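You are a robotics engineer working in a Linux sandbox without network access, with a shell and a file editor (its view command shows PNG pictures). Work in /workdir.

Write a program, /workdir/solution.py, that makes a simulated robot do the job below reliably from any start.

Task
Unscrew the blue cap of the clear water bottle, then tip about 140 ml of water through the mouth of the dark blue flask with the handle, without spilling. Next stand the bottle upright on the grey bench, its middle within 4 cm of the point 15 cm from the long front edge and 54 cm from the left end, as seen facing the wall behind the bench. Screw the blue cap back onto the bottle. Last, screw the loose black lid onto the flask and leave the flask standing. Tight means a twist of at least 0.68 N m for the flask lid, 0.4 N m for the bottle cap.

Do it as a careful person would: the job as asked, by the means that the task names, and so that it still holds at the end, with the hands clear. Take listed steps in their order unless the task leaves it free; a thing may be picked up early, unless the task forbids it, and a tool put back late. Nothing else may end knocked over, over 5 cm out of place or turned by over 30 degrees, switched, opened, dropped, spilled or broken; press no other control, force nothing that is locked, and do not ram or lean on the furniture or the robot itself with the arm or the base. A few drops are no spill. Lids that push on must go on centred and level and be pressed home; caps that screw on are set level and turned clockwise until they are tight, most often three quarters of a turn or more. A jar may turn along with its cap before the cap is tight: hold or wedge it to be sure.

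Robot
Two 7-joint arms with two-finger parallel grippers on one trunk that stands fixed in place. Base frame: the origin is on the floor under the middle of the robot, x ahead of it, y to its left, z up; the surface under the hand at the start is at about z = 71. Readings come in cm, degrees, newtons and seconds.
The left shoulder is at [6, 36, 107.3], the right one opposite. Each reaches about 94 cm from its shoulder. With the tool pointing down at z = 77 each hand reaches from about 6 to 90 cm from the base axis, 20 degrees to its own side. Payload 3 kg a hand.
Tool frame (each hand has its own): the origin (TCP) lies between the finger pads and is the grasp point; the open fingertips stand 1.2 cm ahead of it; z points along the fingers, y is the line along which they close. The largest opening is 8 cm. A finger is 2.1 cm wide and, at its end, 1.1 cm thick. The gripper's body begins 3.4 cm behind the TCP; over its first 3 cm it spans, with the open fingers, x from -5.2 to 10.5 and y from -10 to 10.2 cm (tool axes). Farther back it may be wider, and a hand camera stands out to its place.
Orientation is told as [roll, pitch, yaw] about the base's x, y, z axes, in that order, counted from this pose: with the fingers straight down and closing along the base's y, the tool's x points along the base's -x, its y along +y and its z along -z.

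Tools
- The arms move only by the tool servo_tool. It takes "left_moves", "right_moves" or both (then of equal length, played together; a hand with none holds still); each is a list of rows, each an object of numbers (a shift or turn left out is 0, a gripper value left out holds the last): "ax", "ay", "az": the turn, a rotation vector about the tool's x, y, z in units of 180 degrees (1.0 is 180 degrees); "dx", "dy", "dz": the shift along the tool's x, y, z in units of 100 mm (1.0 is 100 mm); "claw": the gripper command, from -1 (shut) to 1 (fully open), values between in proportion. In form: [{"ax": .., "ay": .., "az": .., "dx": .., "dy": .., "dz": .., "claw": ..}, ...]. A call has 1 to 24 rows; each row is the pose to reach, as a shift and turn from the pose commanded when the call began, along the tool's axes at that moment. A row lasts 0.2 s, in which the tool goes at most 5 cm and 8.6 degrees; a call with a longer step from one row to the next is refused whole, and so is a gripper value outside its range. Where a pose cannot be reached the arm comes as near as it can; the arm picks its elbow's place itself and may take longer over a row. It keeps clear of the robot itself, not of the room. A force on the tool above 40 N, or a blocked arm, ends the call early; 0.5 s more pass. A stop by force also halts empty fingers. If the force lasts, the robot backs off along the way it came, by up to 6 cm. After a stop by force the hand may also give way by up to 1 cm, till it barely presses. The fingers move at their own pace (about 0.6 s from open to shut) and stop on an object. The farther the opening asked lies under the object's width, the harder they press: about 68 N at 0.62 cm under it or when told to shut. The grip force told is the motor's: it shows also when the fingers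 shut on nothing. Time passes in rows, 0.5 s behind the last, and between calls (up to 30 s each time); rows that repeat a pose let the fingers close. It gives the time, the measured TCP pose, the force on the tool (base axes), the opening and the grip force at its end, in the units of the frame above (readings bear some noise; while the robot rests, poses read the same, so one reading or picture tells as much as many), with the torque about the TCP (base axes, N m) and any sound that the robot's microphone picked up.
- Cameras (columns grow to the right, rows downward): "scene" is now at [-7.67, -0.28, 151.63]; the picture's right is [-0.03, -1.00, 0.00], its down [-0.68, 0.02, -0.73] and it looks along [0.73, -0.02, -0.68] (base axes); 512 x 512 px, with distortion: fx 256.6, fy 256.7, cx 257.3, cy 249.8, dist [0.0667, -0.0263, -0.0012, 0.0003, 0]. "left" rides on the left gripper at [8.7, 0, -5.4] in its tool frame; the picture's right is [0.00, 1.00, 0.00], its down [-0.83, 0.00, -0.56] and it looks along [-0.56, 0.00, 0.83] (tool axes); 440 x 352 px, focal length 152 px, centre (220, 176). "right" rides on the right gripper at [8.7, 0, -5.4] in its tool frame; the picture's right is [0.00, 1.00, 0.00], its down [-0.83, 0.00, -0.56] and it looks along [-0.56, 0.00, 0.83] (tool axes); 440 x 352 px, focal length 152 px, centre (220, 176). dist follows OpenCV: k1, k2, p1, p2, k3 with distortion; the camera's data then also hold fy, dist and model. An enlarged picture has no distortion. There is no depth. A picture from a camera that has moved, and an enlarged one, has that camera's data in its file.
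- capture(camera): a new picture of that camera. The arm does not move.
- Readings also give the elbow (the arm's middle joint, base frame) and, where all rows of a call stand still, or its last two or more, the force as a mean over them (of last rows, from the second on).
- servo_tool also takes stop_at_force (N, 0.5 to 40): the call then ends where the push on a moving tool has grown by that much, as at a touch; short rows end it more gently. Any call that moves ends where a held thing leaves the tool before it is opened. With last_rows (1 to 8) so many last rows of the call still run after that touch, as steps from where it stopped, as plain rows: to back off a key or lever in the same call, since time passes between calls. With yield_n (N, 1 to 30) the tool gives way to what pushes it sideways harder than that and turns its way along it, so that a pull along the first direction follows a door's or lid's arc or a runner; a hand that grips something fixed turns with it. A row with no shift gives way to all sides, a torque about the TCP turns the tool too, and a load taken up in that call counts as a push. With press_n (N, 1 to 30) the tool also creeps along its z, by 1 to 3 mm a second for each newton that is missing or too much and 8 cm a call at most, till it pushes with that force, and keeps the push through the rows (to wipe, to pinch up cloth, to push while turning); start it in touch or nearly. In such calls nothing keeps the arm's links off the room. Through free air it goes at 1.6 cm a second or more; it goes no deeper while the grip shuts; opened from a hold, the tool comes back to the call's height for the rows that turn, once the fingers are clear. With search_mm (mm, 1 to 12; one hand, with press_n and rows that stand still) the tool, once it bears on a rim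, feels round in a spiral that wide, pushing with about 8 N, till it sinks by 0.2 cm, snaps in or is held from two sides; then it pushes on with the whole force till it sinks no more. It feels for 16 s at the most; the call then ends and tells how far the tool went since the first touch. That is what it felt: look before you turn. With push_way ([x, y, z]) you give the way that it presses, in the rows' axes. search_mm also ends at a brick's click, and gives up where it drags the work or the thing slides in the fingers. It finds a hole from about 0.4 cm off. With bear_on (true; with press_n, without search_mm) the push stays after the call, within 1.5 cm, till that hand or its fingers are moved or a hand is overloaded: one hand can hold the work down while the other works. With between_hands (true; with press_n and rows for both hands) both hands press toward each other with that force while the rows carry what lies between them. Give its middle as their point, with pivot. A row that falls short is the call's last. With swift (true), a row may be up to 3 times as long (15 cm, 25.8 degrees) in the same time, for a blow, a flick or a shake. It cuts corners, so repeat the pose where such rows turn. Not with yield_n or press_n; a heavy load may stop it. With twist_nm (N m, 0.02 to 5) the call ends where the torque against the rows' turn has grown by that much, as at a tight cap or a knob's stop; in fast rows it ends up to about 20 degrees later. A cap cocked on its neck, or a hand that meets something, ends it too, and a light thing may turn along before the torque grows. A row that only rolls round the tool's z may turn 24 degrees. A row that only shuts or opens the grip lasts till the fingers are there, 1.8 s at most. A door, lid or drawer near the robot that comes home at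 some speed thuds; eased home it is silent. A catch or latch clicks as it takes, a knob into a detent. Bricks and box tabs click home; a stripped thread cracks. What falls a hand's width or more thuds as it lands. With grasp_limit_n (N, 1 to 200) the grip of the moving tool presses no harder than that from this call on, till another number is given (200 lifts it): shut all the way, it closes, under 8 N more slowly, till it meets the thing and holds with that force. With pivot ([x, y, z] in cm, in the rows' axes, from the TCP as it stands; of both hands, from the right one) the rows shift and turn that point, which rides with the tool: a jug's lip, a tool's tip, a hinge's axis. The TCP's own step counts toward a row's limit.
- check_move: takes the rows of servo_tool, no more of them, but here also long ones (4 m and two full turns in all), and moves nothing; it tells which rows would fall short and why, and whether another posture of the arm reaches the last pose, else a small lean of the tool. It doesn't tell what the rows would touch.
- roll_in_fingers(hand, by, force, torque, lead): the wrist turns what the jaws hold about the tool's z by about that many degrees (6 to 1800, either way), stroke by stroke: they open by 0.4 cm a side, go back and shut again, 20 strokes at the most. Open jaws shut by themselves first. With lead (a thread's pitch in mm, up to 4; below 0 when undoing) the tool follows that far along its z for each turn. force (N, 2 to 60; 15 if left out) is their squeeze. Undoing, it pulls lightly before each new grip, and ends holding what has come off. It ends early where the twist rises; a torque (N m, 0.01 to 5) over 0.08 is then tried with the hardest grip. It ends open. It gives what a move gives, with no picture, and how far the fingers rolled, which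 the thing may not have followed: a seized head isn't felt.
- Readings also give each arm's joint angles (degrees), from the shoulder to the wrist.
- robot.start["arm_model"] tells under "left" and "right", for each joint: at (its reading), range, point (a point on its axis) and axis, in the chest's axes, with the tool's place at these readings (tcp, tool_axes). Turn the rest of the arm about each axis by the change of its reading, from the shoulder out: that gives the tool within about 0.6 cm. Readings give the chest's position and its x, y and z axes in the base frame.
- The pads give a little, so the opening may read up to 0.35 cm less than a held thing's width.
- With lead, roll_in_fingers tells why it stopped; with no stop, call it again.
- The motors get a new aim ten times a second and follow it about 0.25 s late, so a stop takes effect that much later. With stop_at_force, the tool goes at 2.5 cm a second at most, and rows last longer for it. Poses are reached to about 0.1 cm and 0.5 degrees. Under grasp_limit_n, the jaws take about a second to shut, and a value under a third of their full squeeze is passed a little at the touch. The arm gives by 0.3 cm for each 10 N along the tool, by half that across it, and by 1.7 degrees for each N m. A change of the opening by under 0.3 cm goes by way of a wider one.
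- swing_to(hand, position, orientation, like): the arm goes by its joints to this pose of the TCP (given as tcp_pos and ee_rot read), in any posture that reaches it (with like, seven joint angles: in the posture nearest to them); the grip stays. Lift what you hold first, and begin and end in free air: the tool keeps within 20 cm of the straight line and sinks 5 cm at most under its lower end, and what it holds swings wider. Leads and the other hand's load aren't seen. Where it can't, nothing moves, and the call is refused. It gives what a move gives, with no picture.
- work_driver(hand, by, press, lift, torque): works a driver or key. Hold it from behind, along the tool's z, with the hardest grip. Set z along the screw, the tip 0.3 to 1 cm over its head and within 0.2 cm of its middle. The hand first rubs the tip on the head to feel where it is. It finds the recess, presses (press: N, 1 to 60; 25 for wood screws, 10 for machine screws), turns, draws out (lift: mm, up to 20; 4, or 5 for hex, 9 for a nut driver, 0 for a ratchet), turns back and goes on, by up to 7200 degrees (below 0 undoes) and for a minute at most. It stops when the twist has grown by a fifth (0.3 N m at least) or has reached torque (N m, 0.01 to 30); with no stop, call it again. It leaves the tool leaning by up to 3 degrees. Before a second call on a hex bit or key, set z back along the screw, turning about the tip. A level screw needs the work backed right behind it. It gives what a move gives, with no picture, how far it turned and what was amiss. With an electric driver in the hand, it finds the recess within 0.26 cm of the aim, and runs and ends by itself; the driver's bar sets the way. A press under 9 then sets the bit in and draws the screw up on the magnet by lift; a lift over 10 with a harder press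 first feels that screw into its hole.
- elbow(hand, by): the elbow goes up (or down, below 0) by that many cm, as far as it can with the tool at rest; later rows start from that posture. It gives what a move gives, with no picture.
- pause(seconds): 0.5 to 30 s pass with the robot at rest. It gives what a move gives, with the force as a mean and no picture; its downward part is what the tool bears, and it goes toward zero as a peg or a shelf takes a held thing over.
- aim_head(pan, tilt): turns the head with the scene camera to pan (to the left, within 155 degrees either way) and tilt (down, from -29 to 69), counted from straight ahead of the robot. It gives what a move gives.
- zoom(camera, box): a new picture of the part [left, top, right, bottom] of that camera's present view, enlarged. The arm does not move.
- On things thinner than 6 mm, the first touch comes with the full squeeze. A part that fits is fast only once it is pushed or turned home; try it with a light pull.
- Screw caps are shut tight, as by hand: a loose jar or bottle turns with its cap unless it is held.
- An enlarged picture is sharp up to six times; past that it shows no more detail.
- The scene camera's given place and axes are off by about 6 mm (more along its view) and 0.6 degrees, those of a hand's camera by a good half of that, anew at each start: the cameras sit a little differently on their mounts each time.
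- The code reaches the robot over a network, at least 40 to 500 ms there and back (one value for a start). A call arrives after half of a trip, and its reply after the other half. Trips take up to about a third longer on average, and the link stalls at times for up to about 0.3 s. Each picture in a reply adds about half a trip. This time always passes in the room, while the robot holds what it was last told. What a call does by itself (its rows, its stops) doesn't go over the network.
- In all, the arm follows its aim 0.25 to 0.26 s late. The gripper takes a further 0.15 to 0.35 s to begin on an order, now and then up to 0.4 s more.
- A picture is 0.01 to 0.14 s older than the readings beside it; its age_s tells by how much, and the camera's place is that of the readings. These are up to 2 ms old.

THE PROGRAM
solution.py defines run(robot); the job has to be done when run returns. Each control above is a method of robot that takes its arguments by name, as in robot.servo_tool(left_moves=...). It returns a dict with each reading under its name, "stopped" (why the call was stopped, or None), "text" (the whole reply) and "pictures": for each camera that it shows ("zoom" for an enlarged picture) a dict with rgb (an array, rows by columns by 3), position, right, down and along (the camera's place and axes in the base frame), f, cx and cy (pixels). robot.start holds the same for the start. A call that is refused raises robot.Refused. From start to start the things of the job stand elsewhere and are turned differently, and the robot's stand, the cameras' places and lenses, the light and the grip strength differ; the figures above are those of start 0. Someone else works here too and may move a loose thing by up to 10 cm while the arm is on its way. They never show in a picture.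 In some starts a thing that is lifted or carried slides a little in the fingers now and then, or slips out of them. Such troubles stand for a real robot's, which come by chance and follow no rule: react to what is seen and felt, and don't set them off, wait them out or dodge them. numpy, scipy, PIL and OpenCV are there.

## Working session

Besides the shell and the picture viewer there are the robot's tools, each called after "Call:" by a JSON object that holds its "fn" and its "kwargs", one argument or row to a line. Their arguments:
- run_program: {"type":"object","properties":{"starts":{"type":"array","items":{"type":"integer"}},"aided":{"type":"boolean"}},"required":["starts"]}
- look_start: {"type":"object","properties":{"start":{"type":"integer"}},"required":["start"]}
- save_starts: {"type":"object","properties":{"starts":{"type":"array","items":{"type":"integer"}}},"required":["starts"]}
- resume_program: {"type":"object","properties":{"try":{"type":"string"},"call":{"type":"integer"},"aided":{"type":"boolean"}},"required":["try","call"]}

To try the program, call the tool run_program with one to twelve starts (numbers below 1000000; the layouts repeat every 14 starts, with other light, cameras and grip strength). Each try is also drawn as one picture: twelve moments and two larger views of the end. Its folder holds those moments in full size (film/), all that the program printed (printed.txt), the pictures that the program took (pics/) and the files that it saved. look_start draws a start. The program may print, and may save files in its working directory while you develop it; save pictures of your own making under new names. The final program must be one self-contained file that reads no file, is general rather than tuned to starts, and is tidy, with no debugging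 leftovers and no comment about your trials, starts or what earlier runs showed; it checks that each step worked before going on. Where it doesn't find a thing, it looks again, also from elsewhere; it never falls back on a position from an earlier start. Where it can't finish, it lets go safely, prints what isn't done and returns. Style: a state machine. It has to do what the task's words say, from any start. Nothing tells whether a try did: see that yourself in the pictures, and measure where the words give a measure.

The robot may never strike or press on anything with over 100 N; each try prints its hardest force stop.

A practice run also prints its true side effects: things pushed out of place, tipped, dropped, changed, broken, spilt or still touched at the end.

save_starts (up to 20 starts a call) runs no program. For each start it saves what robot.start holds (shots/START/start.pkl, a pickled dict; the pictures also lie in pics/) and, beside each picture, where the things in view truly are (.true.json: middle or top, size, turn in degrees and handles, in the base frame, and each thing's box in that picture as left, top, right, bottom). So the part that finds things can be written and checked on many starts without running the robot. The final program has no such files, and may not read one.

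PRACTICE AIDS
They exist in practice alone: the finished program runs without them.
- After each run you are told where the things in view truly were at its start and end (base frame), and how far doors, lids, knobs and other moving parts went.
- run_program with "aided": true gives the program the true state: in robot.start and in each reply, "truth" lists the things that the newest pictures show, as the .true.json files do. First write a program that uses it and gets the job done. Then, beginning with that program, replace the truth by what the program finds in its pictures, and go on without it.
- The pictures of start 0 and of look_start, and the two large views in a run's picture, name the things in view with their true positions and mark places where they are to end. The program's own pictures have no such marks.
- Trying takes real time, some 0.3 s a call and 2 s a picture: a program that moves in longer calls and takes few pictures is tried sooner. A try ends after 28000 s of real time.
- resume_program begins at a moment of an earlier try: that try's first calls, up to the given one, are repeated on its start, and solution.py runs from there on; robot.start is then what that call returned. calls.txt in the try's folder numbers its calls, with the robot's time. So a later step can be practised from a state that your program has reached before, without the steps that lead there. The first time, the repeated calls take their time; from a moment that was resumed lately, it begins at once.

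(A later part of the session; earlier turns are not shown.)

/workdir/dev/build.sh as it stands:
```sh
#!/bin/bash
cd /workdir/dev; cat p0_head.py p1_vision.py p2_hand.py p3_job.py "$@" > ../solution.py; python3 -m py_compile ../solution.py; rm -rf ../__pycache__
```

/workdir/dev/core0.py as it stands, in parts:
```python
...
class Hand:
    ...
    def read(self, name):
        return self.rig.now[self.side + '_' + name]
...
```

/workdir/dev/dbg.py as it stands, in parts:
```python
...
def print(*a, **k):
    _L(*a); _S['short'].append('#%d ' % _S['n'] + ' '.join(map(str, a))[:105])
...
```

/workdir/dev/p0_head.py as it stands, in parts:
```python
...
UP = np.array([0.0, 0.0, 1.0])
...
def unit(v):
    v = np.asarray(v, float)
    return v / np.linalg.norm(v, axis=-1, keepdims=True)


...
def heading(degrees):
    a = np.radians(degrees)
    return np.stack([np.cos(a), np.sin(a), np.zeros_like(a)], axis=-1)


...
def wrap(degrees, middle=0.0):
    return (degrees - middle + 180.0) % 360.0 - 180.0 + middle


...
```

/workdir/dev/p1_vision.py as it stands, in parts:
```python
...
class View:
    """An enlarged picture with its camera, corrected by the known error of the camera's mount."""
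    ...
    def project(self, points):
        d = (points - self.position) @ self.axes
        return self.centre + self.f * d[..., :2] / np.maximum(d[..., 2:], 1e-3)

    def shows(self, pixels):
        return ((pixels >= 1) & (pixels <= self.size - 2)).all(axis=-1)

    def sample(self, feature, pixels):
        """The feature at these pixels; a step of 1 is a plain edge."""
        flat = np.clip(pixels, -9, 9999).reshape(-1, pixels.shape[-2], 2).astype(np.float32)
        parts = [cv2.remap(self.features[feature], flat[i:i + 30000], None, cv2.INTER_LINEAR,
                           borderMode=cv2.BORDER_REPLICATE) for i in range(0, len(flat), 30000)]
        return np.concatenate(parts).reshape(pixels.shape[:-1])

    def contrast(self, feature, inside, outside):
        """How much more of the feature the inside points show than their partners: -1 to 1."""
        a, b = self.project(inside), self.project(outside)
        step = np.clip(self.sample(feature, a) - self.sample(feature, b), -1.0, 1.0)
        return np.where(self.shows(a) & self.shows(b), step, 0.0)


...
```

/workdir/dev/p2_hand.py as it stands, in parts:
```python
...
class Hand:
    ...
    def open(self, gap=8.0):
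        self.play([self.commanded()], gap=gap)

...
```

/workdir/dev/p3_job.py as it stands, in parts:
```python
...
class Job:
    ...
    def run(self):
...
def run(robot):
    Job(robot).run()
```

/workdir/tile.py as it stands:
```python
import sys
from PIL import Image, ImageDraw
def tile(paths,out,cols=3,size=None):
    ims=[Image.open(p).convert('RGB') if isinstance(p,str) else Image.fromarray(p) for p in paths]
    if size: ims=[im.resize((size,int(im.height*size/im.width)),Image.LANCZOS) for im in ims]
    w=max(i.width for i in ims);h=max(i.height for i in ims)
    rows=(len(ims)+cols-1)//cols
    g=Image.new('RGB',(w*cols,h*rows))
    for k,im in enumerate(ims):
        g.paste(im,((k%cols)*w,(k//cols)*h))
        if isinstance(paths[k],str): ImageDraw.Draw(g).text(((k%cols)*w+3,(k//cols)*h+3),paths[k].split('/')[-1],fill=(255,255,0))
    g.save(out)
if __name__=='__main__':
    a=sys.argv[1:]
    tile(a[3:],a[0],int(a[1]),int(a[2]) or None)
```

```bash
cd /workdir/dev; sed -n 661,920p p3_job.py; cat dbg.py; cat h1.py; cat x6.py
```

```text
                self.carried = closure
                return
            self.right.move(p, R)
            self.hold_harder(closure)
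        raise Setback(f'the {NAMES[closure.alone]} did not come off')

    def hold_harder(self, closure):
        """Squeezes the bottle a little more, in case it turns along with its cap."""
        if closure is BOTTLE_CAP:
            self.squeeze = min(self.squeeze + 8, 50.0)
            self.left.shut(self.squeeze)

    def set_on(self, closure):
        """Sets the carried cap or lid on its seat and lets it settle; tells whether it went down far enough."""
        seat = self.places[closure.seat]
        rest, R = seat + closure.set_on * UP, at_ease(seat, self.lean)
        above = rest + HOVER * UP - R @ self.in_right[0]
        self.right.travel(above, R, above[2])
        for gap in (HOVER / 2, -0.8):
            self.check_held(closure)
            R = Rotation.from_rotvec(np.cross(R @ self.in_right[1], UP)).as_matrix() @ R
            self.right.move(at_height(rest, self.held()[0][2]) - R @ self.in_right[0], R, step=1.0)
            self.right.move(rest + gap * UP - R @ self.in_right[0], R, step=0.2, stop_at_force=4)
        if closure is BOTTLE_CAP and self.carries(closure) and self.held()[0][2] > rest[2] + 0.35:
            self.right.play([self.right.commanded()] * 3, press_n=6, search_mm=4, push_way=self.downward())
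        if not self.carries(closure) or self.held()[0][2] > rest[2] + (0.45 if closure is BOTTLE_CAP else 0.8):
            return False
        self.right.open(closure.opening)
        self.carried, self.places[closure.placed] = None, rest
        return True

    def screw_down(self, closure):
        """Turns the cap or lid clockwise till it is tight; tells whether it then sits as it should."""
        seat = self.places[closure.seat]
        self.lean = least_lean(seat + 2 * UP)
        low, high = stroke(seat + 2 * UP, self.lean)
        aside = -min((high - low) / 3, 50.0)
        turned, twist, nudges = 0.0, 0.0, 0
        while twist < closure.twist and turned < 620 and nudges < 24:
            if not self.right.holds(*closure.width) or self.yaw_in(low, high) < low + 3:
                sunk = min(PITCH * turned / 360, closure.set_on - closure.tight)
                self.grip_anew(closure, seat + (closure.set_on - sunk) * UP, min(low + 180, high), aside)
            start = self.yaw_in(low, high)
            if twist < 0.13:
                snug = self.right.turn(seat, low - start, pace=10, press_n=6, push_way=self.downward(), twist_nm=0.2)
                twist = 0.25 if snug else 0.0
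            else:
                self.right.turn(seat, -float(np.clip(9 * (closure.twist - twist), 1.5, 3.5)))
                twist, nudges = self.right.read('ft_torque')[2], nudges + 1
                if nudges in (10, 17):
                    self.hold_harder(closure)
            turned += start - self.yaw_in(low, high)
        self.right.open(closure.opening)
        p, R = self.right.pose()
        self.right.move(drawn_in(p + 7 * UP, R))
        tight_place = self.places[closure.placed] = seat + closure.tight * UP
        return bool(twist > 0.85 * closure.twist and turned > 150 and self.see(closure.placed, 2.5)
                    and np.linalg.norm(self.places[closure.placed] - tight_place) < 0.6)

    # ------------------------------------------------------------ states: closing the bottle and the flask

    def take_cap(self):
        if not self.pick_up(BOTTLE_CAP):
            return self.make_way
        if self.upturned:
            return self.turn_cap_over
        return self.set_cap if STAND in self.done and self.lean in self.seat_leans(BOTTLE_CAP) else self.park_cap

    def set_cap(self):
        if not (self.carries(BOTTLE_CAP) and self.set_on(BOTTLE_CAP)):
            return self.park_cap
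        self.top = CAPPED
        return self.screw_cap

    def screw_cap(self):
        if not self.screw_down(BOTTLE_CAP):
            print('The cap does not sit tight.')
            return self.unscrew_cap
        if STAND in self.done:
            self.done.add(RECAP)
        return self.next_step()

    def hold_flask(self):
        """Takes the flask with the camera below, which leaves the room above it to the right hand."""
        self.free_right()
        self.free_left()
        self.find_handle(FLASK_YAW + 180)
        mouth = self.places[RIM]

        def room(yaw):
            R = from_side(yaw, 180)
            path = [at_height(mouth - back * R[:, 2], BENCH + FLASK_GRIP_HEIGHT) for back in (0, 4, 8, 11)]
            return min(clearance(p, R, [self.bottle_post(), self.lid_post()]) for p in path)

        yaws = [y for y in np.arange(-85.0, -54.0, 5.0) if abs(wrap(y - self.handle)) < 55 and room(y) > 1]
        if not yaws or apart(mouth, self.flask_spot) > 3:
            return self.move_flask
        yaw = max(yaws, key=lambda y: min(room(y), 2.5) - 0.02 * abs(y - FLASK_YAW))
        self.watch(RIM, yaw + 180, 13, 8)
        if self.left.pose()[1][2, 0] > 0.5:
            self.left.move(R=from_side(yaw, 90))
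        self.reach_in(RIM, from_side(yaw, 180), FLASK_GRIP_HEIGHT, GENTLE_GRIP)     # so it can yield to the lid
        return self.take_lid

    def take_lid(self):
        if not self.pick_up(FLASK_LID):
            return self.make_way
        ready = self.left.holds(*BODY_WIDTH) and self.lean in self.seat_leans(FLASK_LID)
        return self.set_lid if ready else self.park_lid

    def set_lid(self):
        return self.screw_lid if self.carries(FLASK_LID) and self.set_on(FLASK_LID) else self.park_lid

    def screw_lid(self):
        self.left.shut(FULL_GRIP)
        if not self.screw_down(FLASK_LID):
            print('The lid does not sit tight.')
            return self.unscrew_lid
        self.done.add(CLOSE)
        return self.inspect

    def inspect(self):
        """Takes the hands clear, and looks whether the flask and the bottle still stand as they should."""
        self.free_right()
        self.free_left()
        self.hover(self.places[LID] + 16 * UP, from_above(bearing(self.places[LID] - SHOULDER)))
        if not (self.see(LID, 2.5) or self.see(LID, 13) or self.see(LID, 13, 'scene')):
            self.done.discard(CLOSE)
            raise Stuck('the closed flask is not seen standing')
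        if apart(self.watch(CAPPED, bearing(self.bottle() - SHOULDER), 12, 6), self.goal) > 3:
            self.done.discard(STAND)
            return self.take_bottle
        self.go_to_lookout(LOOKOUTS[0])
        return None

    # ------------------------------------------------------------ states: after a mishap

    def find_cap(self):
        """A cap that has fallen onto the neck is caught in the thread, and only turns clockwise."""
        place = self.find_fallen(BOTTLE_CAP)
        if place is None:
            return self.make_way
        if place[2] < BENCH + 10:
            return self.next_step()
        self.top = CAPPED
        return self.screw_cap

    def turn_cap_over(self):
        """Lays the upturned cap on a roomy patch, and turns it over there in two quarter turns."""
        posts = self.posts(BOTTLE_CAP)

        def leaning(place):
            return [from_above(bearing(place - SHOULDER) + 90, lean) for lean in TIPPING_LEANS]

        def roomy(patch):
            return all(in_reach(patch, R) and clearance(patch, R, posts) > 0.8 for R in leaning(patch))

        if not (self.carries(BOTTLE_CAP) and self.put_down(BOTTLE_CAP, filter(roomy, self.patches(BOTTLE_CAP)))):
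            return self.find_cap
        middle = at_height(self.places[CAP], BENCH + 0.7)
        before, after = leaning(middle)
        self.right.open(7.0)
        self.right.travel(middle + 8 * UP, at_ease(middle), RIGHT_OVERHEAD)
        for height in (1.65, 0.9):      # of the cap's middle, once it is turned
            self.right.move(middle + 5 * UP, before)
            self.right.move(at_height(middle, max(lowest(before), middle[2])), before, step=1.0, stop_at_force=4)
            self.right.shut(30.0)
            if not self.right.holds(*BOTTLE_CAP.wall):
                break
            self.note_held(middle)
            middle = at_height(middle, BENCH + height)
            grip = middle - after @ self.in_right[0]
            self.right.shift(3 * UP)
            self.right.move(grip + 3 * UP, after)
            self.right.move(at_height(grip, max(lowest(after), grip[2])), after, step=0.3, stop_at_force=3)
            self.right.open(7.0)
            self.right.shift(4 * UP)
        self.right.open()
        self.right.move(middle + 8 * UP, at_ease(middle))
        return self.next_step()

    def find_lid(self):
        place = self.find_fallen(FLASK_LID)
        if place is None:
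            return self.make_way
        if place[2] < BENCH + 10:
            return self.take_lid
        return self.screw_lid if apart(place, self.places[RIM]) < 0.4 else self.unscrew_lid

    def unscrew_lid(self):
        self.free_right()
        self.left.shut(FULL_GRIP)
        self.take_off(FLASK_LID)
        return self.park_lid

    def park_lid(self):
        return self.hold_flask if self.carries(FLASK_LID) and self.put_down(FLASK_LID) else self.find_lid

    def make_way(self):
        """Takes the left hand aside, and the flask too if need be, to leave room round the cap or lid."""
        closure = FLASK_LID if RECAP in self.done else BOTTLE_CAP
        self.free_right()
        if closure is FLASK_LID:
            self.free_left()
        elif self.left.holds(*BODY_WIDTH):
            self.done.discard(STAND)
            self.carry_bottle(self.on_bench(GOAL_FROM_FRONT, GOAL_FROM_LEFT - 22))
        else:
            return self.take_bottle
        place, mouth = self.watch_on_bench(closure), self.places[RIM]
        if not self.bench_grip(closure, place, self.posts(closure)):
            spots = (at_height(self.on_bench(*p), mouth[2]) for p in product(range(7, 23, 3), range(66, 100, 3)))
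            plan = self.flask_plan(spot for spot in sorted(spots, key=lambda p: apart(p, mouth))
                                   if self.bench_grip(closure, place, self.posts(closure, spot), spare=0.8))
            if plan is None:
                raise Stuck(f'the {NAMES[closure.alone]} is out of reach')
            self.carry_flask(*plan)
        return self.take_lid if closure is FLASK_LID else self.take_cap

    # ------------------------------------------------------------ running

    def let_go(self):
        """Sets down what the hands carry and takes them clear."""
        troubles = (Setback, Stuck, self.rig.robot.Refused)
        with suppress(*troubles):
            if self.ring_in_left is not None and self.left.holds(*BODY_WIDTH):
                self.right_bottle()
                self.left.shift(-6 * UP, step=0.3, stop_at_force=4)
        with suppress(*troubles):
            if self.carried and self.carries(self.carried):
                self.put_down(self.carried)
        with suppress(*troubles):
            self.free_right()
        with suppress(*troubles):
            if self.goal is not None:
                self.free_left()

    def run(self):
        state, visits = self.survey, Counter()
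        try:
            while state:
                visits[state] += 1
                if visits[state] > 6:
                    raise Stuck(f'the step "{state.__name__}" keeps failing')
                try:
                    state = state()
                except (Setback, self.rig.robot.Refused) as setback:
                    print(f'Trying "{state.__name__}" anew: {setback}.')
        except Stuck as reason:
            print(f'Giving up: {reason}.')
            self.let_go()
        left = [step for step in STEPS if step not in self.done]
        print('Not done: ' + '; '.join(left) + '.' if left else 'All steps are done.')


def run(robot):
    Job(robot).run()


# ======== development only
import time as _time, traceback as _tb, sys as _sys, pickle as _pk
np.set_printoptions(precision=2, suppress=True, linewidth=200, legacy='1.25')
_S = dict(n=0, T={}, t0=_time.time(), zoom=0, trace=[], t=0, job=None, short=[], hard=0)
_log = open('log.txt', 'w')
_print = print
def _L(*a):
    _print(*a, file=_log, flush=True)
def print(*a, **k):
    _L(*a); _S['short'].append('#%d ' % _S['n'] + ' '.join(map(str, a))[:105])
def _v(x): return '[' + ','.join('%.2f' % v for v in x) + ']'
_call = Rig.call
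def _who():
    w = [f.name for f in _tb.extract_stack()[:-2] if f.name in Job.__dict__ and f.name != 'run']
    return '>'.join(w[:1] + w[1:][-1:])
def _dbg_call(self, control, **a):
    try:
        r = _call(self, control, **a)
    except Exception as e:
        print('REFUSED', control, str(e)[:300]); raise
    _S['n'] += 1; _S['zoom'] += control == 'zoom'
    _S['T'].update({t['name']: t for t in r.get('truth', [])})
    if control in ('servo_tool', 'pause'):
        _S['t'] = r['time_s']
        s = 'right' if 'right_moves' in a else 'left'; h = self.hands[s]; R = h.pose()[1]
        o = ' '.join('%s=%s' % (k[:4], v) for k, v in a.items() if not k.endswith('moves') and k != 'push_way')
        ang = 'y%.0f l%.1f' % (wrap(yaw_of(R), 90), np.degrees(np.arccos(min(-R[2, 2], 1)))) if s == 'right' else 'az%.0f t%.1f' % (bearing(R[:, 2]), np.degrees(np.arccos(np.clip(R[2, 0], -1, 1))))
        known = ('time_s', 'left_', 'right_', 'chest', 'head pan', 'left joints allow', 'right joints allow', 'stops so far')
        ex = [l[:190] for l in r['text'].split('\n') if not l.startswith(known) and not l.startswith('stopped in')]
        st = r['stopped']
        st = '' if not st else 'STOP' + st[15:17] if ('changed by as much' in st or 'torque grew' in st) else 'STOP ' + st[11:160]
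        _L('%d t%.0f %s %s%d %s' % (_S['n'], r['time_s'], _who(), s[0].upper(), len(a.get(s + '_moves', [])), o), _v(r[s + '_tcp_pos']), ang, 'F' + str(r.get(s + '_mean force', r[s + '_ft_force'])).replace(' ', ''), 'T%.2f' % r[s + '_ft_torque'][2], 'g%.2f/%.0f' % (r[s + '_finger_gap'], r[s + '_grip_force']), st, *ex)
        _S['trace'].append(dict(n=_S['n'], who=_who(), q={k: r[k + '_joint angles'] for k in ('left', 'right')}))
        for l in ex:
            if l and 'search_mm' not in a and 'hardest press' not in l: _S['short'].append('#%d %s' % (_S['n'], l[-90:]))
    return r
Rig.call = _dbg_call
_bf = best_fit
def best_fit(view, shape, guesses, **o):
    f = _bf(view, shape, guesses, **o)
    name, dz = {RIM: ('flask', 8.5), LID: ('flask lid', -1.8), CAP: ('bottle cap', .7), CAPPED: ('bottle cap', .7), RING: ('water bottle', 10)}[shape]
    t = _S['T'].get(name); e = ''; X = None
    if t:
        X = np.array(t['centre']) + dz * o.get('axis', UP) - (2.1 * heading(t['yaw']) if shape is RIM else 0)
        e = 'yaw %s tilt %s' % (t['yaw'], t['tilt']) + (' ERR %s' % _v(f.place - X) if f else ' true ' + _v(X))
    j = _S['job']
    if f and shape is RING and 'axis' in o:
        p, R = j.left.pose(); e += ' inleft ' + _v(R.T @ (f.place - p))
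    if f and 'hinge' in o:
        p, R = j.right.pose(); e += ' inright ' + _v(R.T @ (f.place - p))
    _L('   %d z%d see %s' % (_S['n'], _S['zoom'], NAMES[shape]), '%s s%.2f a%.1f' % (_v(f.place), f.share, np.degrees(np.arccos(min(f.axis[2], 1)))) if f else 'NONE', e)
    _S['trace'].append(dict(n=_S['n'], zoom=_S['zoom'], who=_who(), name=NAMES[shape], guesses=guesses, options=o, fit=f and tuple(f), true=X, mount=j.rig.mounts['right'], left=j.left.pose(), right=j.right.pose()))
    return f
def _loud(name):
    f = globals()[name]
    def g(*a, **k):
        r = f(*a, **k); _L('  ', name, r); return r
    globals()[name] = g
for _n in ('mount_error', 'handle_bearing', 'bench_corner'): _loud(_n)
_sd = Job.screw_down
def _screw(self, c):
    ok = _sd(self, c); seat = self.places[c.seat]
    T = [l.split(' T')[1][:5] for l in open('log.txt') if 'screw_down R1 ' in l and ' T' in l]
    print('screwed', NAMES[c.alone], ok, 'T', T[-2:-1], 'off', _v(self.places[c.placed] - seat - c.tight * UP)); return ok
Job.screw_down = _screw
def _body(job): job.run()
def run(robot):
    try:
        _S['job'] = Job(robot); _body(_S['job'])
    except Exception:
        _L(_tb.format_exc()); _S['short'].append(_tb.format_exc()[-500:])
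    _pk.dump(_S['trace'], open('trace.pkl', 'wb'))
    _print('\n'.join(_S['short'][-26:])); _print('sim', int(_S['t']), 'real', int(_time.time() - _S['t0']))
import glob,pickle,json,cv2,numpy as np
G={}; exec(''.join(open(f).read() for f in('p0_head.py','p1_vision.py')),G); globals().update({k:v for k,v in G.items() if not k.startswith('__')})
for d in sorted(glob.glob('../runs/01[456]_*')):
    T=pickle.load(open(d+'/trace.pkl','rb')); Z=sorted(glob.glob(d+'/pics/*_zoom.png')); o=[]
    for t in T:
        if t.get('name')=='cap' and t.get('fit') and t['right'][0][2]>95 and t['fit'][0][2]<75:
            z=Z[t['zoom']-1]; j=json.load(open(z[:-3]+'json')); j['rgb']=cv2.imread(z)[...,::-1]
            v=View(j,t['mount']); top=t['fit'][0]
            disc = top + np.array([0.0, 0.5, 0.9, 1.2])[:, None, None] * heading(np.arange(0.0, 360.0, 15.0))
            o.append('%.2f'%np.ptp(np.percentile(v.sample('dark', v.project(disc)), (10, 90))))
    print(d[8:].replace('start',''),*o[:4],end=' | ')
def _body(job):
    job.survey(); job.calibrate(); out = []
    def views(tag):
        for yaw in (115, 45, 175, -20):
            mouth = job.watch(RIM, yaw, 16); job.rig.look('right', mouth - 3 * UP, 10)
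            out.append(dict(tag=tag, yaw=yaw, zoom=_S['zoom'], mouth=mouth, mount=job.rig.mounts['right'], true=_S['T']['flask']['yaw']))
    views('before'); job.move_flask(); views('after')
    _pk.dump(out, open('handle.pkl', 'wb'))
```

```bash
cd /workdir/dev; ./build.sh; cat > h2.py <<'E'
import glob,pickle,json,cv2,numpy as np
G={}; exec(''.join(open(f).read() for f in('p0_head.py','p1_vision.py')),G); globals().update({k:v for k,v in G.items() if not k.startswith('__')})
def load():
    out=[]
    for d in sorted(glob.glob('../runs/021_*')):
        H=pickle.load(open(d+'/handle.pkl','rb')); Z=sorted(glob.glob(d+'/pics/*_zoom.png'))
        for h in H:
            z=Z[h['zoom']-1]; j=json.load(open(z[:-3]+'json')); j['rgb']=cv2.imread(z)[...,::-1]
            h.update(view=View(j,h['mount']),file=z,run=d[8:]); out.append(h)
    return out
def scores(views, mouth):
    bearings = np.arange(-180.0, 180.0, 3.0)
    out, across = heading(bearings)[:, None], heading(bearings + 90)[:, None]
    radii, depths = np.array([[4.4, 2.0], [5.2, 2.0], [6.0, 2.2], [6.8, 3.2], [6.8, 4.5], [6.8, 6.0]]).T[..., None]
    tube = mouth + radii * out - depths * UP
    score = np.zeros(len(bearings))
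    for view in views:
        for aside in (across, UP, unit(out + UP)):
            both = [view.contrast('dark', tube, tube + s * 1.4 * aside) for s in (-1, 1)]
            score += np.maximum(np.minimum(*both), 0.0).mean(axis=1)
    score = sum(np.roll(score, k) for k in (-1, 0, 1)) / 3 / len(views)
    best = int(np.argmax(score))
    k=np.abs(wrap(bearings - bearings[best])) > 30
    return bearings[best], score[best], score[k].max(), bearings[k][np.argmax(score[k])]
if __name__=='__main__':
    for h in load():
        print(h['run'],h['tag'],h['yaw'],'true',h['true'],'best %.0f %.2f rival %.2f at %.0f'%scores([h['view']],h['mouth']),h['file'][-12:])
E
python3 h2.py
```

```text
021_start10 before 115 true -173.0 best -177 0.91 rival 0.25 at 120 029_zoom.png
021_start10 before 45 true -173.0 best -168 0.84 rival 0.75 at 0 032_zoom.png
021_start10 before 175 true -173.0 best -174 1.51 rival 0.14 at 153 036_zoom.png
021_start10 before -20 true -173.0 best 30 0.96 rival 0.79 at -174 041_zoom.png
021_start10 after 115 true -91.0 best -90 0.88 rival 0.84 at 108 067_zoom.png
021_start10 after 45 true -91.0 best -159 0.81 rival 0.73 at -93 070_zoom.png
021_start10 after 175 true -91.0 best -93 0.97 rival 0.56 at 156 074_zoom.png
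021_start10 after -20 true -91.0 best -87 0.83 rival 0.41 at -9 079_zoom.png
021_start19 before 115 true -105.0 best -105 0.72 rival 0.43 at 60 029_zoom.png
021_start19 before 45 true -105.0 best -108 0.66 rival 0.20 at 36 032_zoom.png
021_start19 before 175 true -105.0 best -105 0.86 rival 0.13 at -51 036_zoom.png
021_start19 before -20 true -105.0 best -108 1.27 rival 0.41 at -141 041_zoom.png
021_start19 after 115 true -95.0 best -93 0.85 rival 0.75 at 135 068_zoom.png
021_start19 after 45 true -95.0 best -168 0.85 rival 0.74 at -96 071_zoom.png
021_start19 after 175 true -95.0 best 165 1.25 rival 1.07 at -153 075_zoom.png
021_start19 after -20 true -95.0 best -90 0.73 rival 0.52 at -3 080_zoom.png
021_start3 before 115 true -83.0 best -84 0.92 rival 0.51 at 117 029_zoom.png
021_start3 before 45 true -83.0 best -84 0.79 rival 0.23 at 63 032_zoom.png
021_start3 before 175 true -83.0 best -84 0.94 rival 0.43 at -126 036_zoom.png
021_start3 before -20 true -83.0 best -84 1.17 rival 0.24 at -18 041_zoom.png
021_start3 after 115 true -84.0 best -84 0.89 rival 0.48 at 102 070_zoom.png
021_start3 after 45 true -84.0 best -81 0.68 rival 0.62 at -150 074_zoom.png
021_start3 after 175 true -84.0 best -90 1.04 rival 0.43 at 159 078_zoom.png
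021_start3 after -20 true -84.0 best -81 1.22 rival 0.46 at 165 083_zoom.png
021_start33 before 115 true -105.0 best -105 0.81 rival 0.23 at 60 028_zoom.png
021_start33 before 45 true -105.0 best -105 0.59 rival 0.34 at 39 032_zoom.png
021_start33 before 175 true -105.0 best -105 0.92 rival 0.11 at -48 035_zoom.png
021_start33 before -20 true -105.0 best -105 1.33 rival 0.40 at -138 041_zoom.png
021_start33 after 115 true -95.0 best -90 0.86 rival 0.58 at 111 067_zoom.png
021_start33 after 45 true -95.0 best -159 0.86 rival 0.79 at 159 070_zoom.png
021_start33 after 175 true -95.0 best 162 1.24 rival 1.11 at -156 074_zoom.png
021_start33 after -20 true -95.0 best -90 0.71 rival 0.27 at -6 079_zoom.png
021_start7 before 115 true -21.0 best -159 0.79 rival 0.68 at -18 034_zoom.png
021_start7 before 45 true -21.0 best -18 1.29 rival 0.22 at 60 037_zoom.png
021_start7 before 175 true -21.0 best -21 1.02 rival 0.83 at -153 041_zoom.png
021_start7 before -20 true -21.0 best -21 1.39 rival 0.13 at 162 046_zoom.png
021_start7 after 115 true -35.0 best -36 0.86 rival 0.80 at -114 076_zoom.png
021_start7 after 45 true -35.0 best -33 0.96 rival 0.90 at -165 079_zoom.png
021_start7 after 175 true -35.0 best 162 1.29 rival 1.00 at -156 083_zoom.png
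021_start7 after -20 true -35.0 best -36 1.64 rival 0.28 at -3 088_zoom.png
021_start9 before 115 true 69.0 best 69 1.13 rival 0.18 at 132 029_zoom.png
021_start9 before 45 true 69.0 best 69 0.84 rival 0.17 at 24 032_zoom.png
021_start9 before 175 true 69.0 best 72 1.12 rival 0.19 at 162 036_zoom.png
021_start9 before -20 true 69.0 best 66 1.15 rival 0.63 at 0 041_zoom.png
021_start9 after 115 true -35.0 best -39 0.80 rival 0.52 at -114 068_zoom.png
021_start9 after 45 true -35.0 best -33 0.99 rival 0.83 at -168 071_zoom.png
021_start9 after 175 true -35.0 best -30 0.83 rival 0.55 at -99 075_zoom.png
021_start9 after -20 true -35.0 best -33 1.58 rival 0.16 at 0 080_zoom.png
```

```bash
cd /workdir/dev; python3 - <<'E'
from h2 import *
import subprocess
H=[h for h in load() if h['tag']=='after' and h['run'] in('021_start19','021_start7','021_start10')]
subprocess.run(['python3','../tile.py','/tmp/h.png','4','380']+[h['file'] for h in H])
E
```

```text
(no output)
```

View /tmp/h.png

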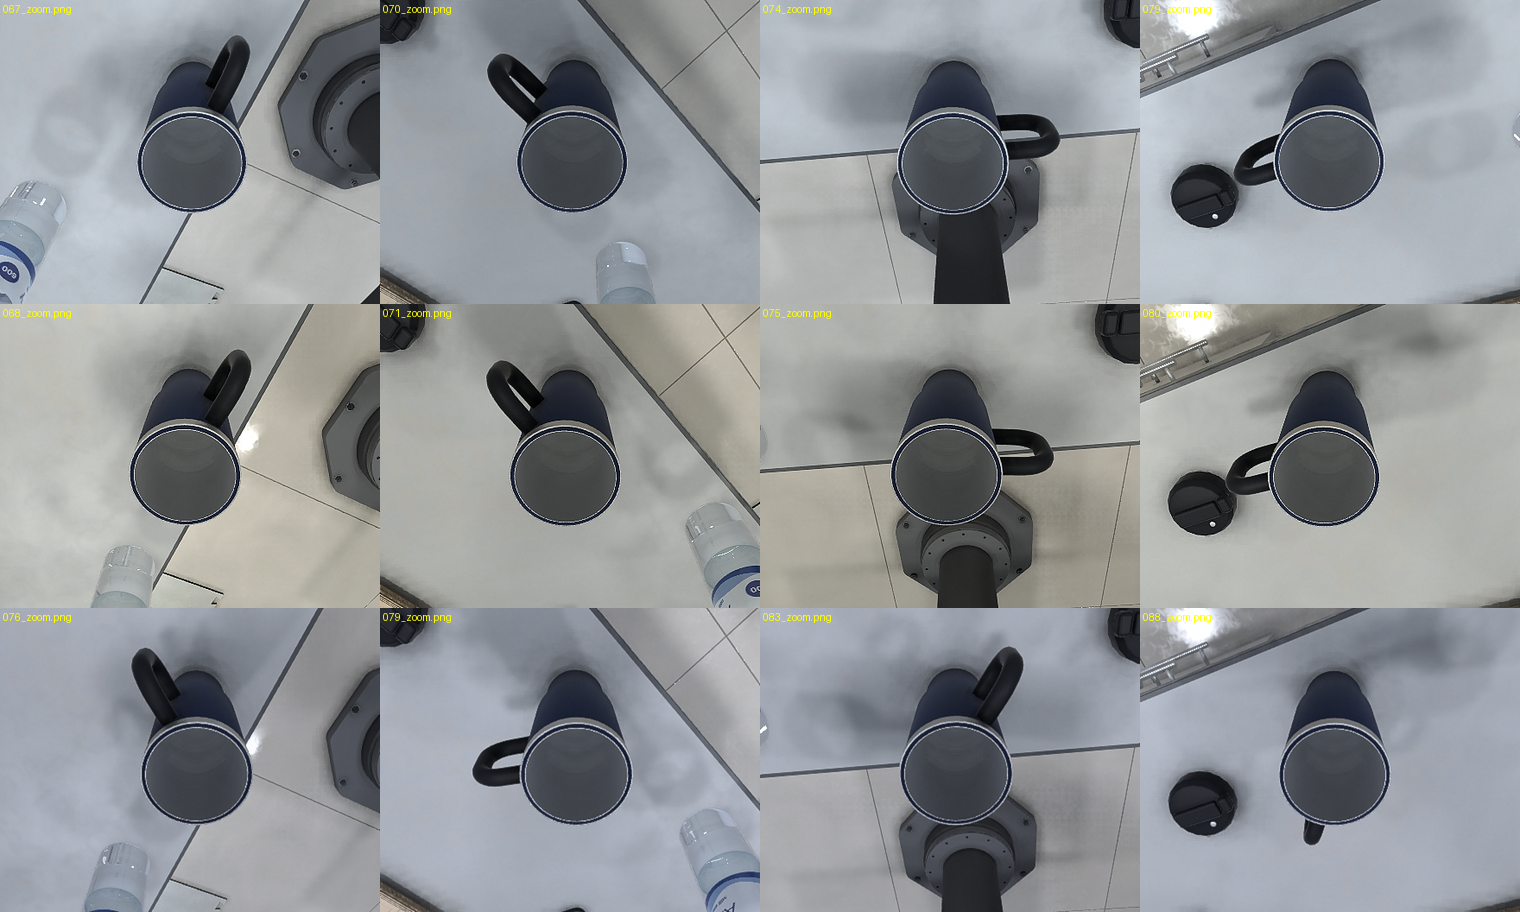

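```bash
cd /workdir/dev; cat > h3.py <<'E'
from h2 import *
import itertools
bearings = np.arange(-180.0, 180.0, 3.0)
def prof(view, mouth, scale=2.5, w=0.35, far=1.5):
    out, across = heading(bearings)[:, None], heading(bearings + 90)[:, None]
    radii, depths = np.array([[4.4, 2.0], [5.2, 2.0], [6.0, 2.2], [6.8, 3.2], [6.8, 4.5], [6.8, 6.0]]).T[..., None]
    tube = mouth + radii * out - depths * UP
    aside = unit(np.cross(tube - view.position, np.gradient(tube, axis=1)))
    d = lambda s: view.sample('dark', view.project(tube + s * aside))
    core = np.min([d(s) for s in (-w, 0, w)], axis=0)
    a, b = d(-far), d(far)
    one = np.clip((core - np.minimum(a, b)) / scale, 0, 1)
    both = np.clip((core - np.maximum(a, b)) / scale, 0, 1)
    ok = view.shows(view.project(tube))
    return ((one + both) / 2 * ok).mean(axis=1)
def pick(score):
    score = sum(np.roll(score, k) for k in (-1, 0, 1)) / 3
    best = int(np.argmax(score)); k=np.abs(wrap(bearings - bearings[best])) > 30
    return bearings[best], score[best], score[k].max(), bearings[k][np.argmax(score[k])]
if __name__=='__main__':
    H=load()
    for i in range(0,len(H),4):
        P=[prof(h['view'],h['mouth']) for h in H[i:i+4]]; t=H[i]['true']
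        print(H[i]['run'][9:],H[i]['tag'][:3],'%4d'%t,' | '.join('%4.0f %.2f %.2f'%(wrap(pick(p)[0]-t),*pick(p)[1:3]) for p in P),'|| min',' | '.join('%3.0f %.2f %.2f'%(wrap(pick(p)[0]-t),*pick(p)[1:3]) for p in [np.minimum(P[0],P[1]),np.minimum(P[0],P[2]),np.minimum(P[0],P[3])]))
E
python3 h3.py
```

```text
10 bef -173   -4 0.28 0.21 |    5 0.39 0.21 |   -1 0.37 0.08 |   -4 0.43 0.28 || min   8 0.24 0.02 |  -1 0.25 0.03 |  -4 0.28 0.06
10 aft  -91    4 0.45 0.21 |   -2 0.37 0.18 |   -2 0.24 0.17 |    4 0.27 0.17 || min   1 0.17 0.12 |   1 0.15 0.13 |   4 0.27 0.04
19 bef -105    3 0.35 0.18 |   -6 0.37 0.18 |    3 0.49 0.06 |    3 0.42 0.18 || min  -3 0.18 0.10 |   3 0.35 0.03 |   3 0.35 0.02
19 aft  -95    5 0.43 0.20 |   -4 0.32 0.18 |   -4 0.28 0.21 |    2 0.25 0.18 || min  -1 0.17 0.02 |   2 0.19 0.09 |   2 0.25 0.09
3 bef  -83    2 0.33 0.17 |    2 0.26 0.15 |  -10 0.26 0.17 |   -1 0.36 0.14 || min   2 0.26 0.06 |  11 0.12 0.06 |   2 0.31 0.06
3 aft  -84    3 0.38 0.17 |   -3 0.23 0.17 |   -3 0.24 0.17 |    3 0.28 0.15 || min   3 0.22 0.08 |   3 0.14 0.10 |   3 0.28 0.07
33 bef -105    3 0.36 0.15 |   -3 0.34 0.18 |    3 0.50 0.05 |    3 0.42 0.17 || min   0 0.19 0.07 |   3 0.36 0.03 |   3 0.35 0.02
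33 aft  -95    2 0.42 0.17 |   -4 0.44 0.16 |   -4 0.27 0.17 |    2 0.24 0.16 || min  -1 0.22 0.02 |   2 0.21 0.06 |   2 0.24 0.06
7 bef  -21   -3 0.25 0.17 |    3 0.32 0.16 |    0 0.38 0.11 |   -3 0.36 0.15 || min  -3 0.23 0.04 |   0 0.21 0.03 |  -3 0.20 0.04
7 aft  -35   -4 0.46 0.19 |    2 0.29 0.15 |    5 0.45 0.17 |   -1 0.56 0.14 || min  -4 0.19 0.03 |   2 0.18 0.07 |  -1 0.33 0.06
9 bef   69   -3 0.53 0.14 |    0 0.37 0.15 |    3 0.31 0.11 |   -3 0.28 0.17 || min   0 0.37 0.02 |   3 0.31 0.04 |  -3 0.28 0.07
9 aft  -35   -4 0.46 0.13 |    2 0.29 0.12 |    5 0.45 0.15 |   -1 0.45 0.16 || min  -1 0.19 0.11 |   2 0.20 0.10 |  -1 0.32 0.07
```

```bash
cd /workdir/dev; cat > h4.py <<'E'
from h2 import *
H=load()
# carve the handle's section out of all views
rs=np.arange(3,9,0.1); ds=np.arange(0,13,0.1)
acc=[]
for h in H:
    v=h['view']; P=h['mouth']+rs[None,:,None]*heading(h['true'])-ds[:,None,None]*UP
    d=v.sample('dark',v.project(P)); acc.append(d-np.median(v.features['dark']))
acc=np.percentile(acc,10,axis=0)
img=cv2.resize(np.clip(acc/3*255,0,255).astype(np.uint8),None,fx=6,fy=6,interpolation=cv2.INTER_NEAREST); img=cv2.cvtColor(img,8)
for r in range(3,9): cv2.line(img,(int((r-3)*60),0),(int((r-3)*60),999),(0,0,255),1)
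for r in range(0,13): cv2.line(img,(0,r*60),(999,r*60),(0,0,255),1)
cv2.imwrite('/tmp/c.png',img)
E
python3 h4.py
```

```text
(no output)
```

View /tmp/c.png

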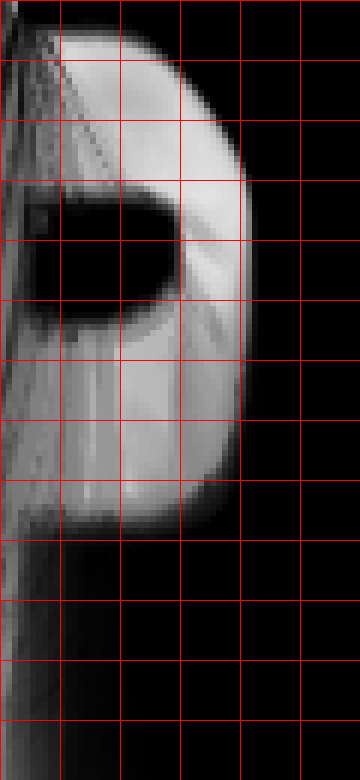

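```bash
cd /workdir/dev; cat > h3.py <<'E'
from h2 import *
bearings = np.arange(-180.0, 180.0, 3.0)
def prof(view, mouth, scale=2.0, w=0.3, far=1.3):
    radii, depths = np.array([[5.0, 1.8], [5.6, 2.1], [6.1, 2.6], [6.5, 3.4], [6.5, 4.5], [6.5, 5.6]]).T[..., None]
    tube = mouth + radii * heading(bearings)[:, None] - depths * UP
    aside = unit(np.cross(tube - view.position, np.gradient(tube, axis=1)))
    d = lambda s: view.sample('dark', view.project(tube + s * aside))
    core = np.min([d(s) for s in (-w, 0, w)], axis=0)
    a, b = d(-far), d(far)
    one = np.clip((core - np.minimum(a, b)) / scale, 0, 1)
    both = np.clip((core - np.maximum(a, b)) / scale, 0, 1)
    ok = view.shows(view.project(tube))
    return ((W*one + (1-W)*both) * ok).mean(axis=1)
def pick(score):
    score = sum(np.roll(score, k) for k in (-1, 0, 1)) / 3
    best = int(np.argmax(score)); k=np.abs(wrap(bearings - bearings[best])) > 30
    return bearings[best], score[best], score[k].max(), bearings[k][np.argmax(score[k])]
if __name__=='__main__':
  H=load()
  for W in (0.5,0.0):
    for i in range(0,len(H),4):
        P=[prof(h['view'],h['mouth']) for h in H[i:i+4]]; t=H[i]['true']
        print(H[i]['run'][9:],H[i]['tag'][:3],'%4d'%t,' | '.join('%4.0f %.2f %.2f'%(wrap(pick(p)[0]-t),*pick(p)[1:3]) for p in P),'|| mean',' | '.join('%3.0f %.2f %.2f'%(wrap(pick(p)[0]-t),*pick(p)[1:3]) for p in [(P[0]+P[1])/2,(P[0]+P[1]+P[2])/3]))
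E
python3 h3.py
```

```text
10 bef -173   -1 0.48 0.14 |    2 0.55 0.11 |   -1 0.61 0.10 |   -1 0.66 0.28 || mean   2 0.48 0.08 |   2 0.52 0.07
10 aft  -91    1 0.65 0.16 |   -2 0.54 0.13 |    1 0.57 0.19 |    1 0.38 0.14 || mean   1 0.56 0.14 |   1 0.56 0.14
19 bef -105    0 0.60 0.12 |   -3 0.49 0.20 |    3 0.61 0.05 |    0 0.96 0.24 || mean   0 0.52 0.11 |   0 0.54 0.08
19 aft  -95    2 0.62 0.11 |   -1 0.51 0.20 |   -1 0.66 0.25 |   -1 0.36 0.16 || mean   2 0.53 0.11 |  -1 0.55 0.13
3 bef  -83    2 0.55 0.06 |   -1 0.55 0.16 |   -1 0.59 0.20 |   -1 0.46 0.13 || mean   2 0.54 0.10 |  -1 0.53 0.11
3 aft  -84    0 0.57 0.15 |    0 0.52 0.16 |    0 0.65 0.24 |    0 0.47 0.16 || mean   0 0.55 0.12 |   0 0.58 0.15
33 bef -105    0 0.58 0.09 |   -3 0.46 0.21 |    3 0.61 0.05 |    0 0.89 0.21 || mean   0 0.51 0.11 |   0 0.53 0.08
33 aft  -95    2 0.58 0.12 |   -4 0.57 0.14 |   -1 0.60 0.27 |   -1 0.37 0.12 || mean   2 0.50 0.07 |  -1 0.53 0.10
7 bef  -21    0 0.52 0.20 |    0 0.50 0.16 |    0 0.65 0.14 |    0 0.56 0.15 || mean   0 0.51 0.10 |   0 0.56 0.08
7 aft  -35   -4 0.70 0.11 |   -1 0.60 0.16 |    2 0.63 0.25 |   -1 0.73 0.11 || mean  -1 0.64 0.08 |  -1 0.58 0.10
9 bef   69    3 0.51 0.17 |    0 0.46 0.15 |    0 0.74 0.12 |    0 0.65 0.10 || mean   0 0.47 0.09 |   0 0.56 0.07
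9 aft  -35   -1 0.66 0.14 |   -1 0.57 0.15 |    2 0.64 0.17 |   -1 0.71 0.17 || mean  -1 0.61 0.14 |  -1 0.56 0.13
10 bef -173   -1 0.11 0.07 |    5 0.28 0.05 |    2 0.56 0.09 |   -4 0.50 0.20 || mean   5 0.19 0.03 |   2 0.28 0.04
10 aft  -91    4 0.49 0.02 |   -8 0.21 0.06 |    1 0.30 0.05 |    1 0.10 0.05 || mean   4 0.30 0.03 |   4 0.27 0.03
19 bef -105    0 0.31 0.10 |   -6 0.19 0.04 |    3 0.41 0.02 |    0 0.94 0.11 || mean   0 0.18 0.05 |   3 0.23 0.03
19 aft  -95    2 0.39 0.01 |   -7 0.22 0.14 |   -1 0.37 0.18 | -109 0.13 0.11 || mean   2 0.25 0.07 |   2 0.26 0.06
3 bef  -83    2 0.40 0.01 |    2 0.27 0.12 |   -1 0.35 0.12 |    5 0.14 0.09 || mean   2 0.33 0.06 |   2 0.33 0.04
3 aft  -84    3 0.41 0.02 |    3 0.19 0.11 |    0 0.42 0.12 |    6 0.14 0.09 || mean   3 0.30 0.05 |   0 0.31 0.04
33 bef -105    0 0.31 0.03 |   -6 0.12 0.03 |    3 0.42 0.02 |    0 0.84 0.07 || mean   0 0.18 0.05 |   3 0.24 0.03
33 aft  -95    5 0.37 0.01 |   -7 0.31 0.06 |   -1 0.30 0.21 |   -1 0.08 0.04 || mean   5 0.23 0.03 |   2 0.24 0.07
7 bef  -21    3 0.17 0.10 |    6 0.13 0.10 |    0 0.62 0.04 |    0 0.52 0.10 || mean   0 0.13 0.05 |   0 0.30 0.05
7 aft  -35   -4 0.53 0.03 |   -1 0.28 0.08 |    5 0.34 0.20 |   -1 0.68 0.04 || mean  -4 0.35 0.04 |  -1 0.27 0.07
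9 bef   69    3 0.26 0.09 |   -3 0.26 0.10 |    0 0.58 0.08 |    0 0.41 0.06 || mean  -3 0.24 0.05 |   0 0.33 0.03
9 aft  -35   -4 0.45 0.04 |   -1 0.30 0.10 |    5 0.38 0.07 |   -1 0.66 0.10 || mean  -1 0.33 0.05 |  -1 0.26 0.04
```

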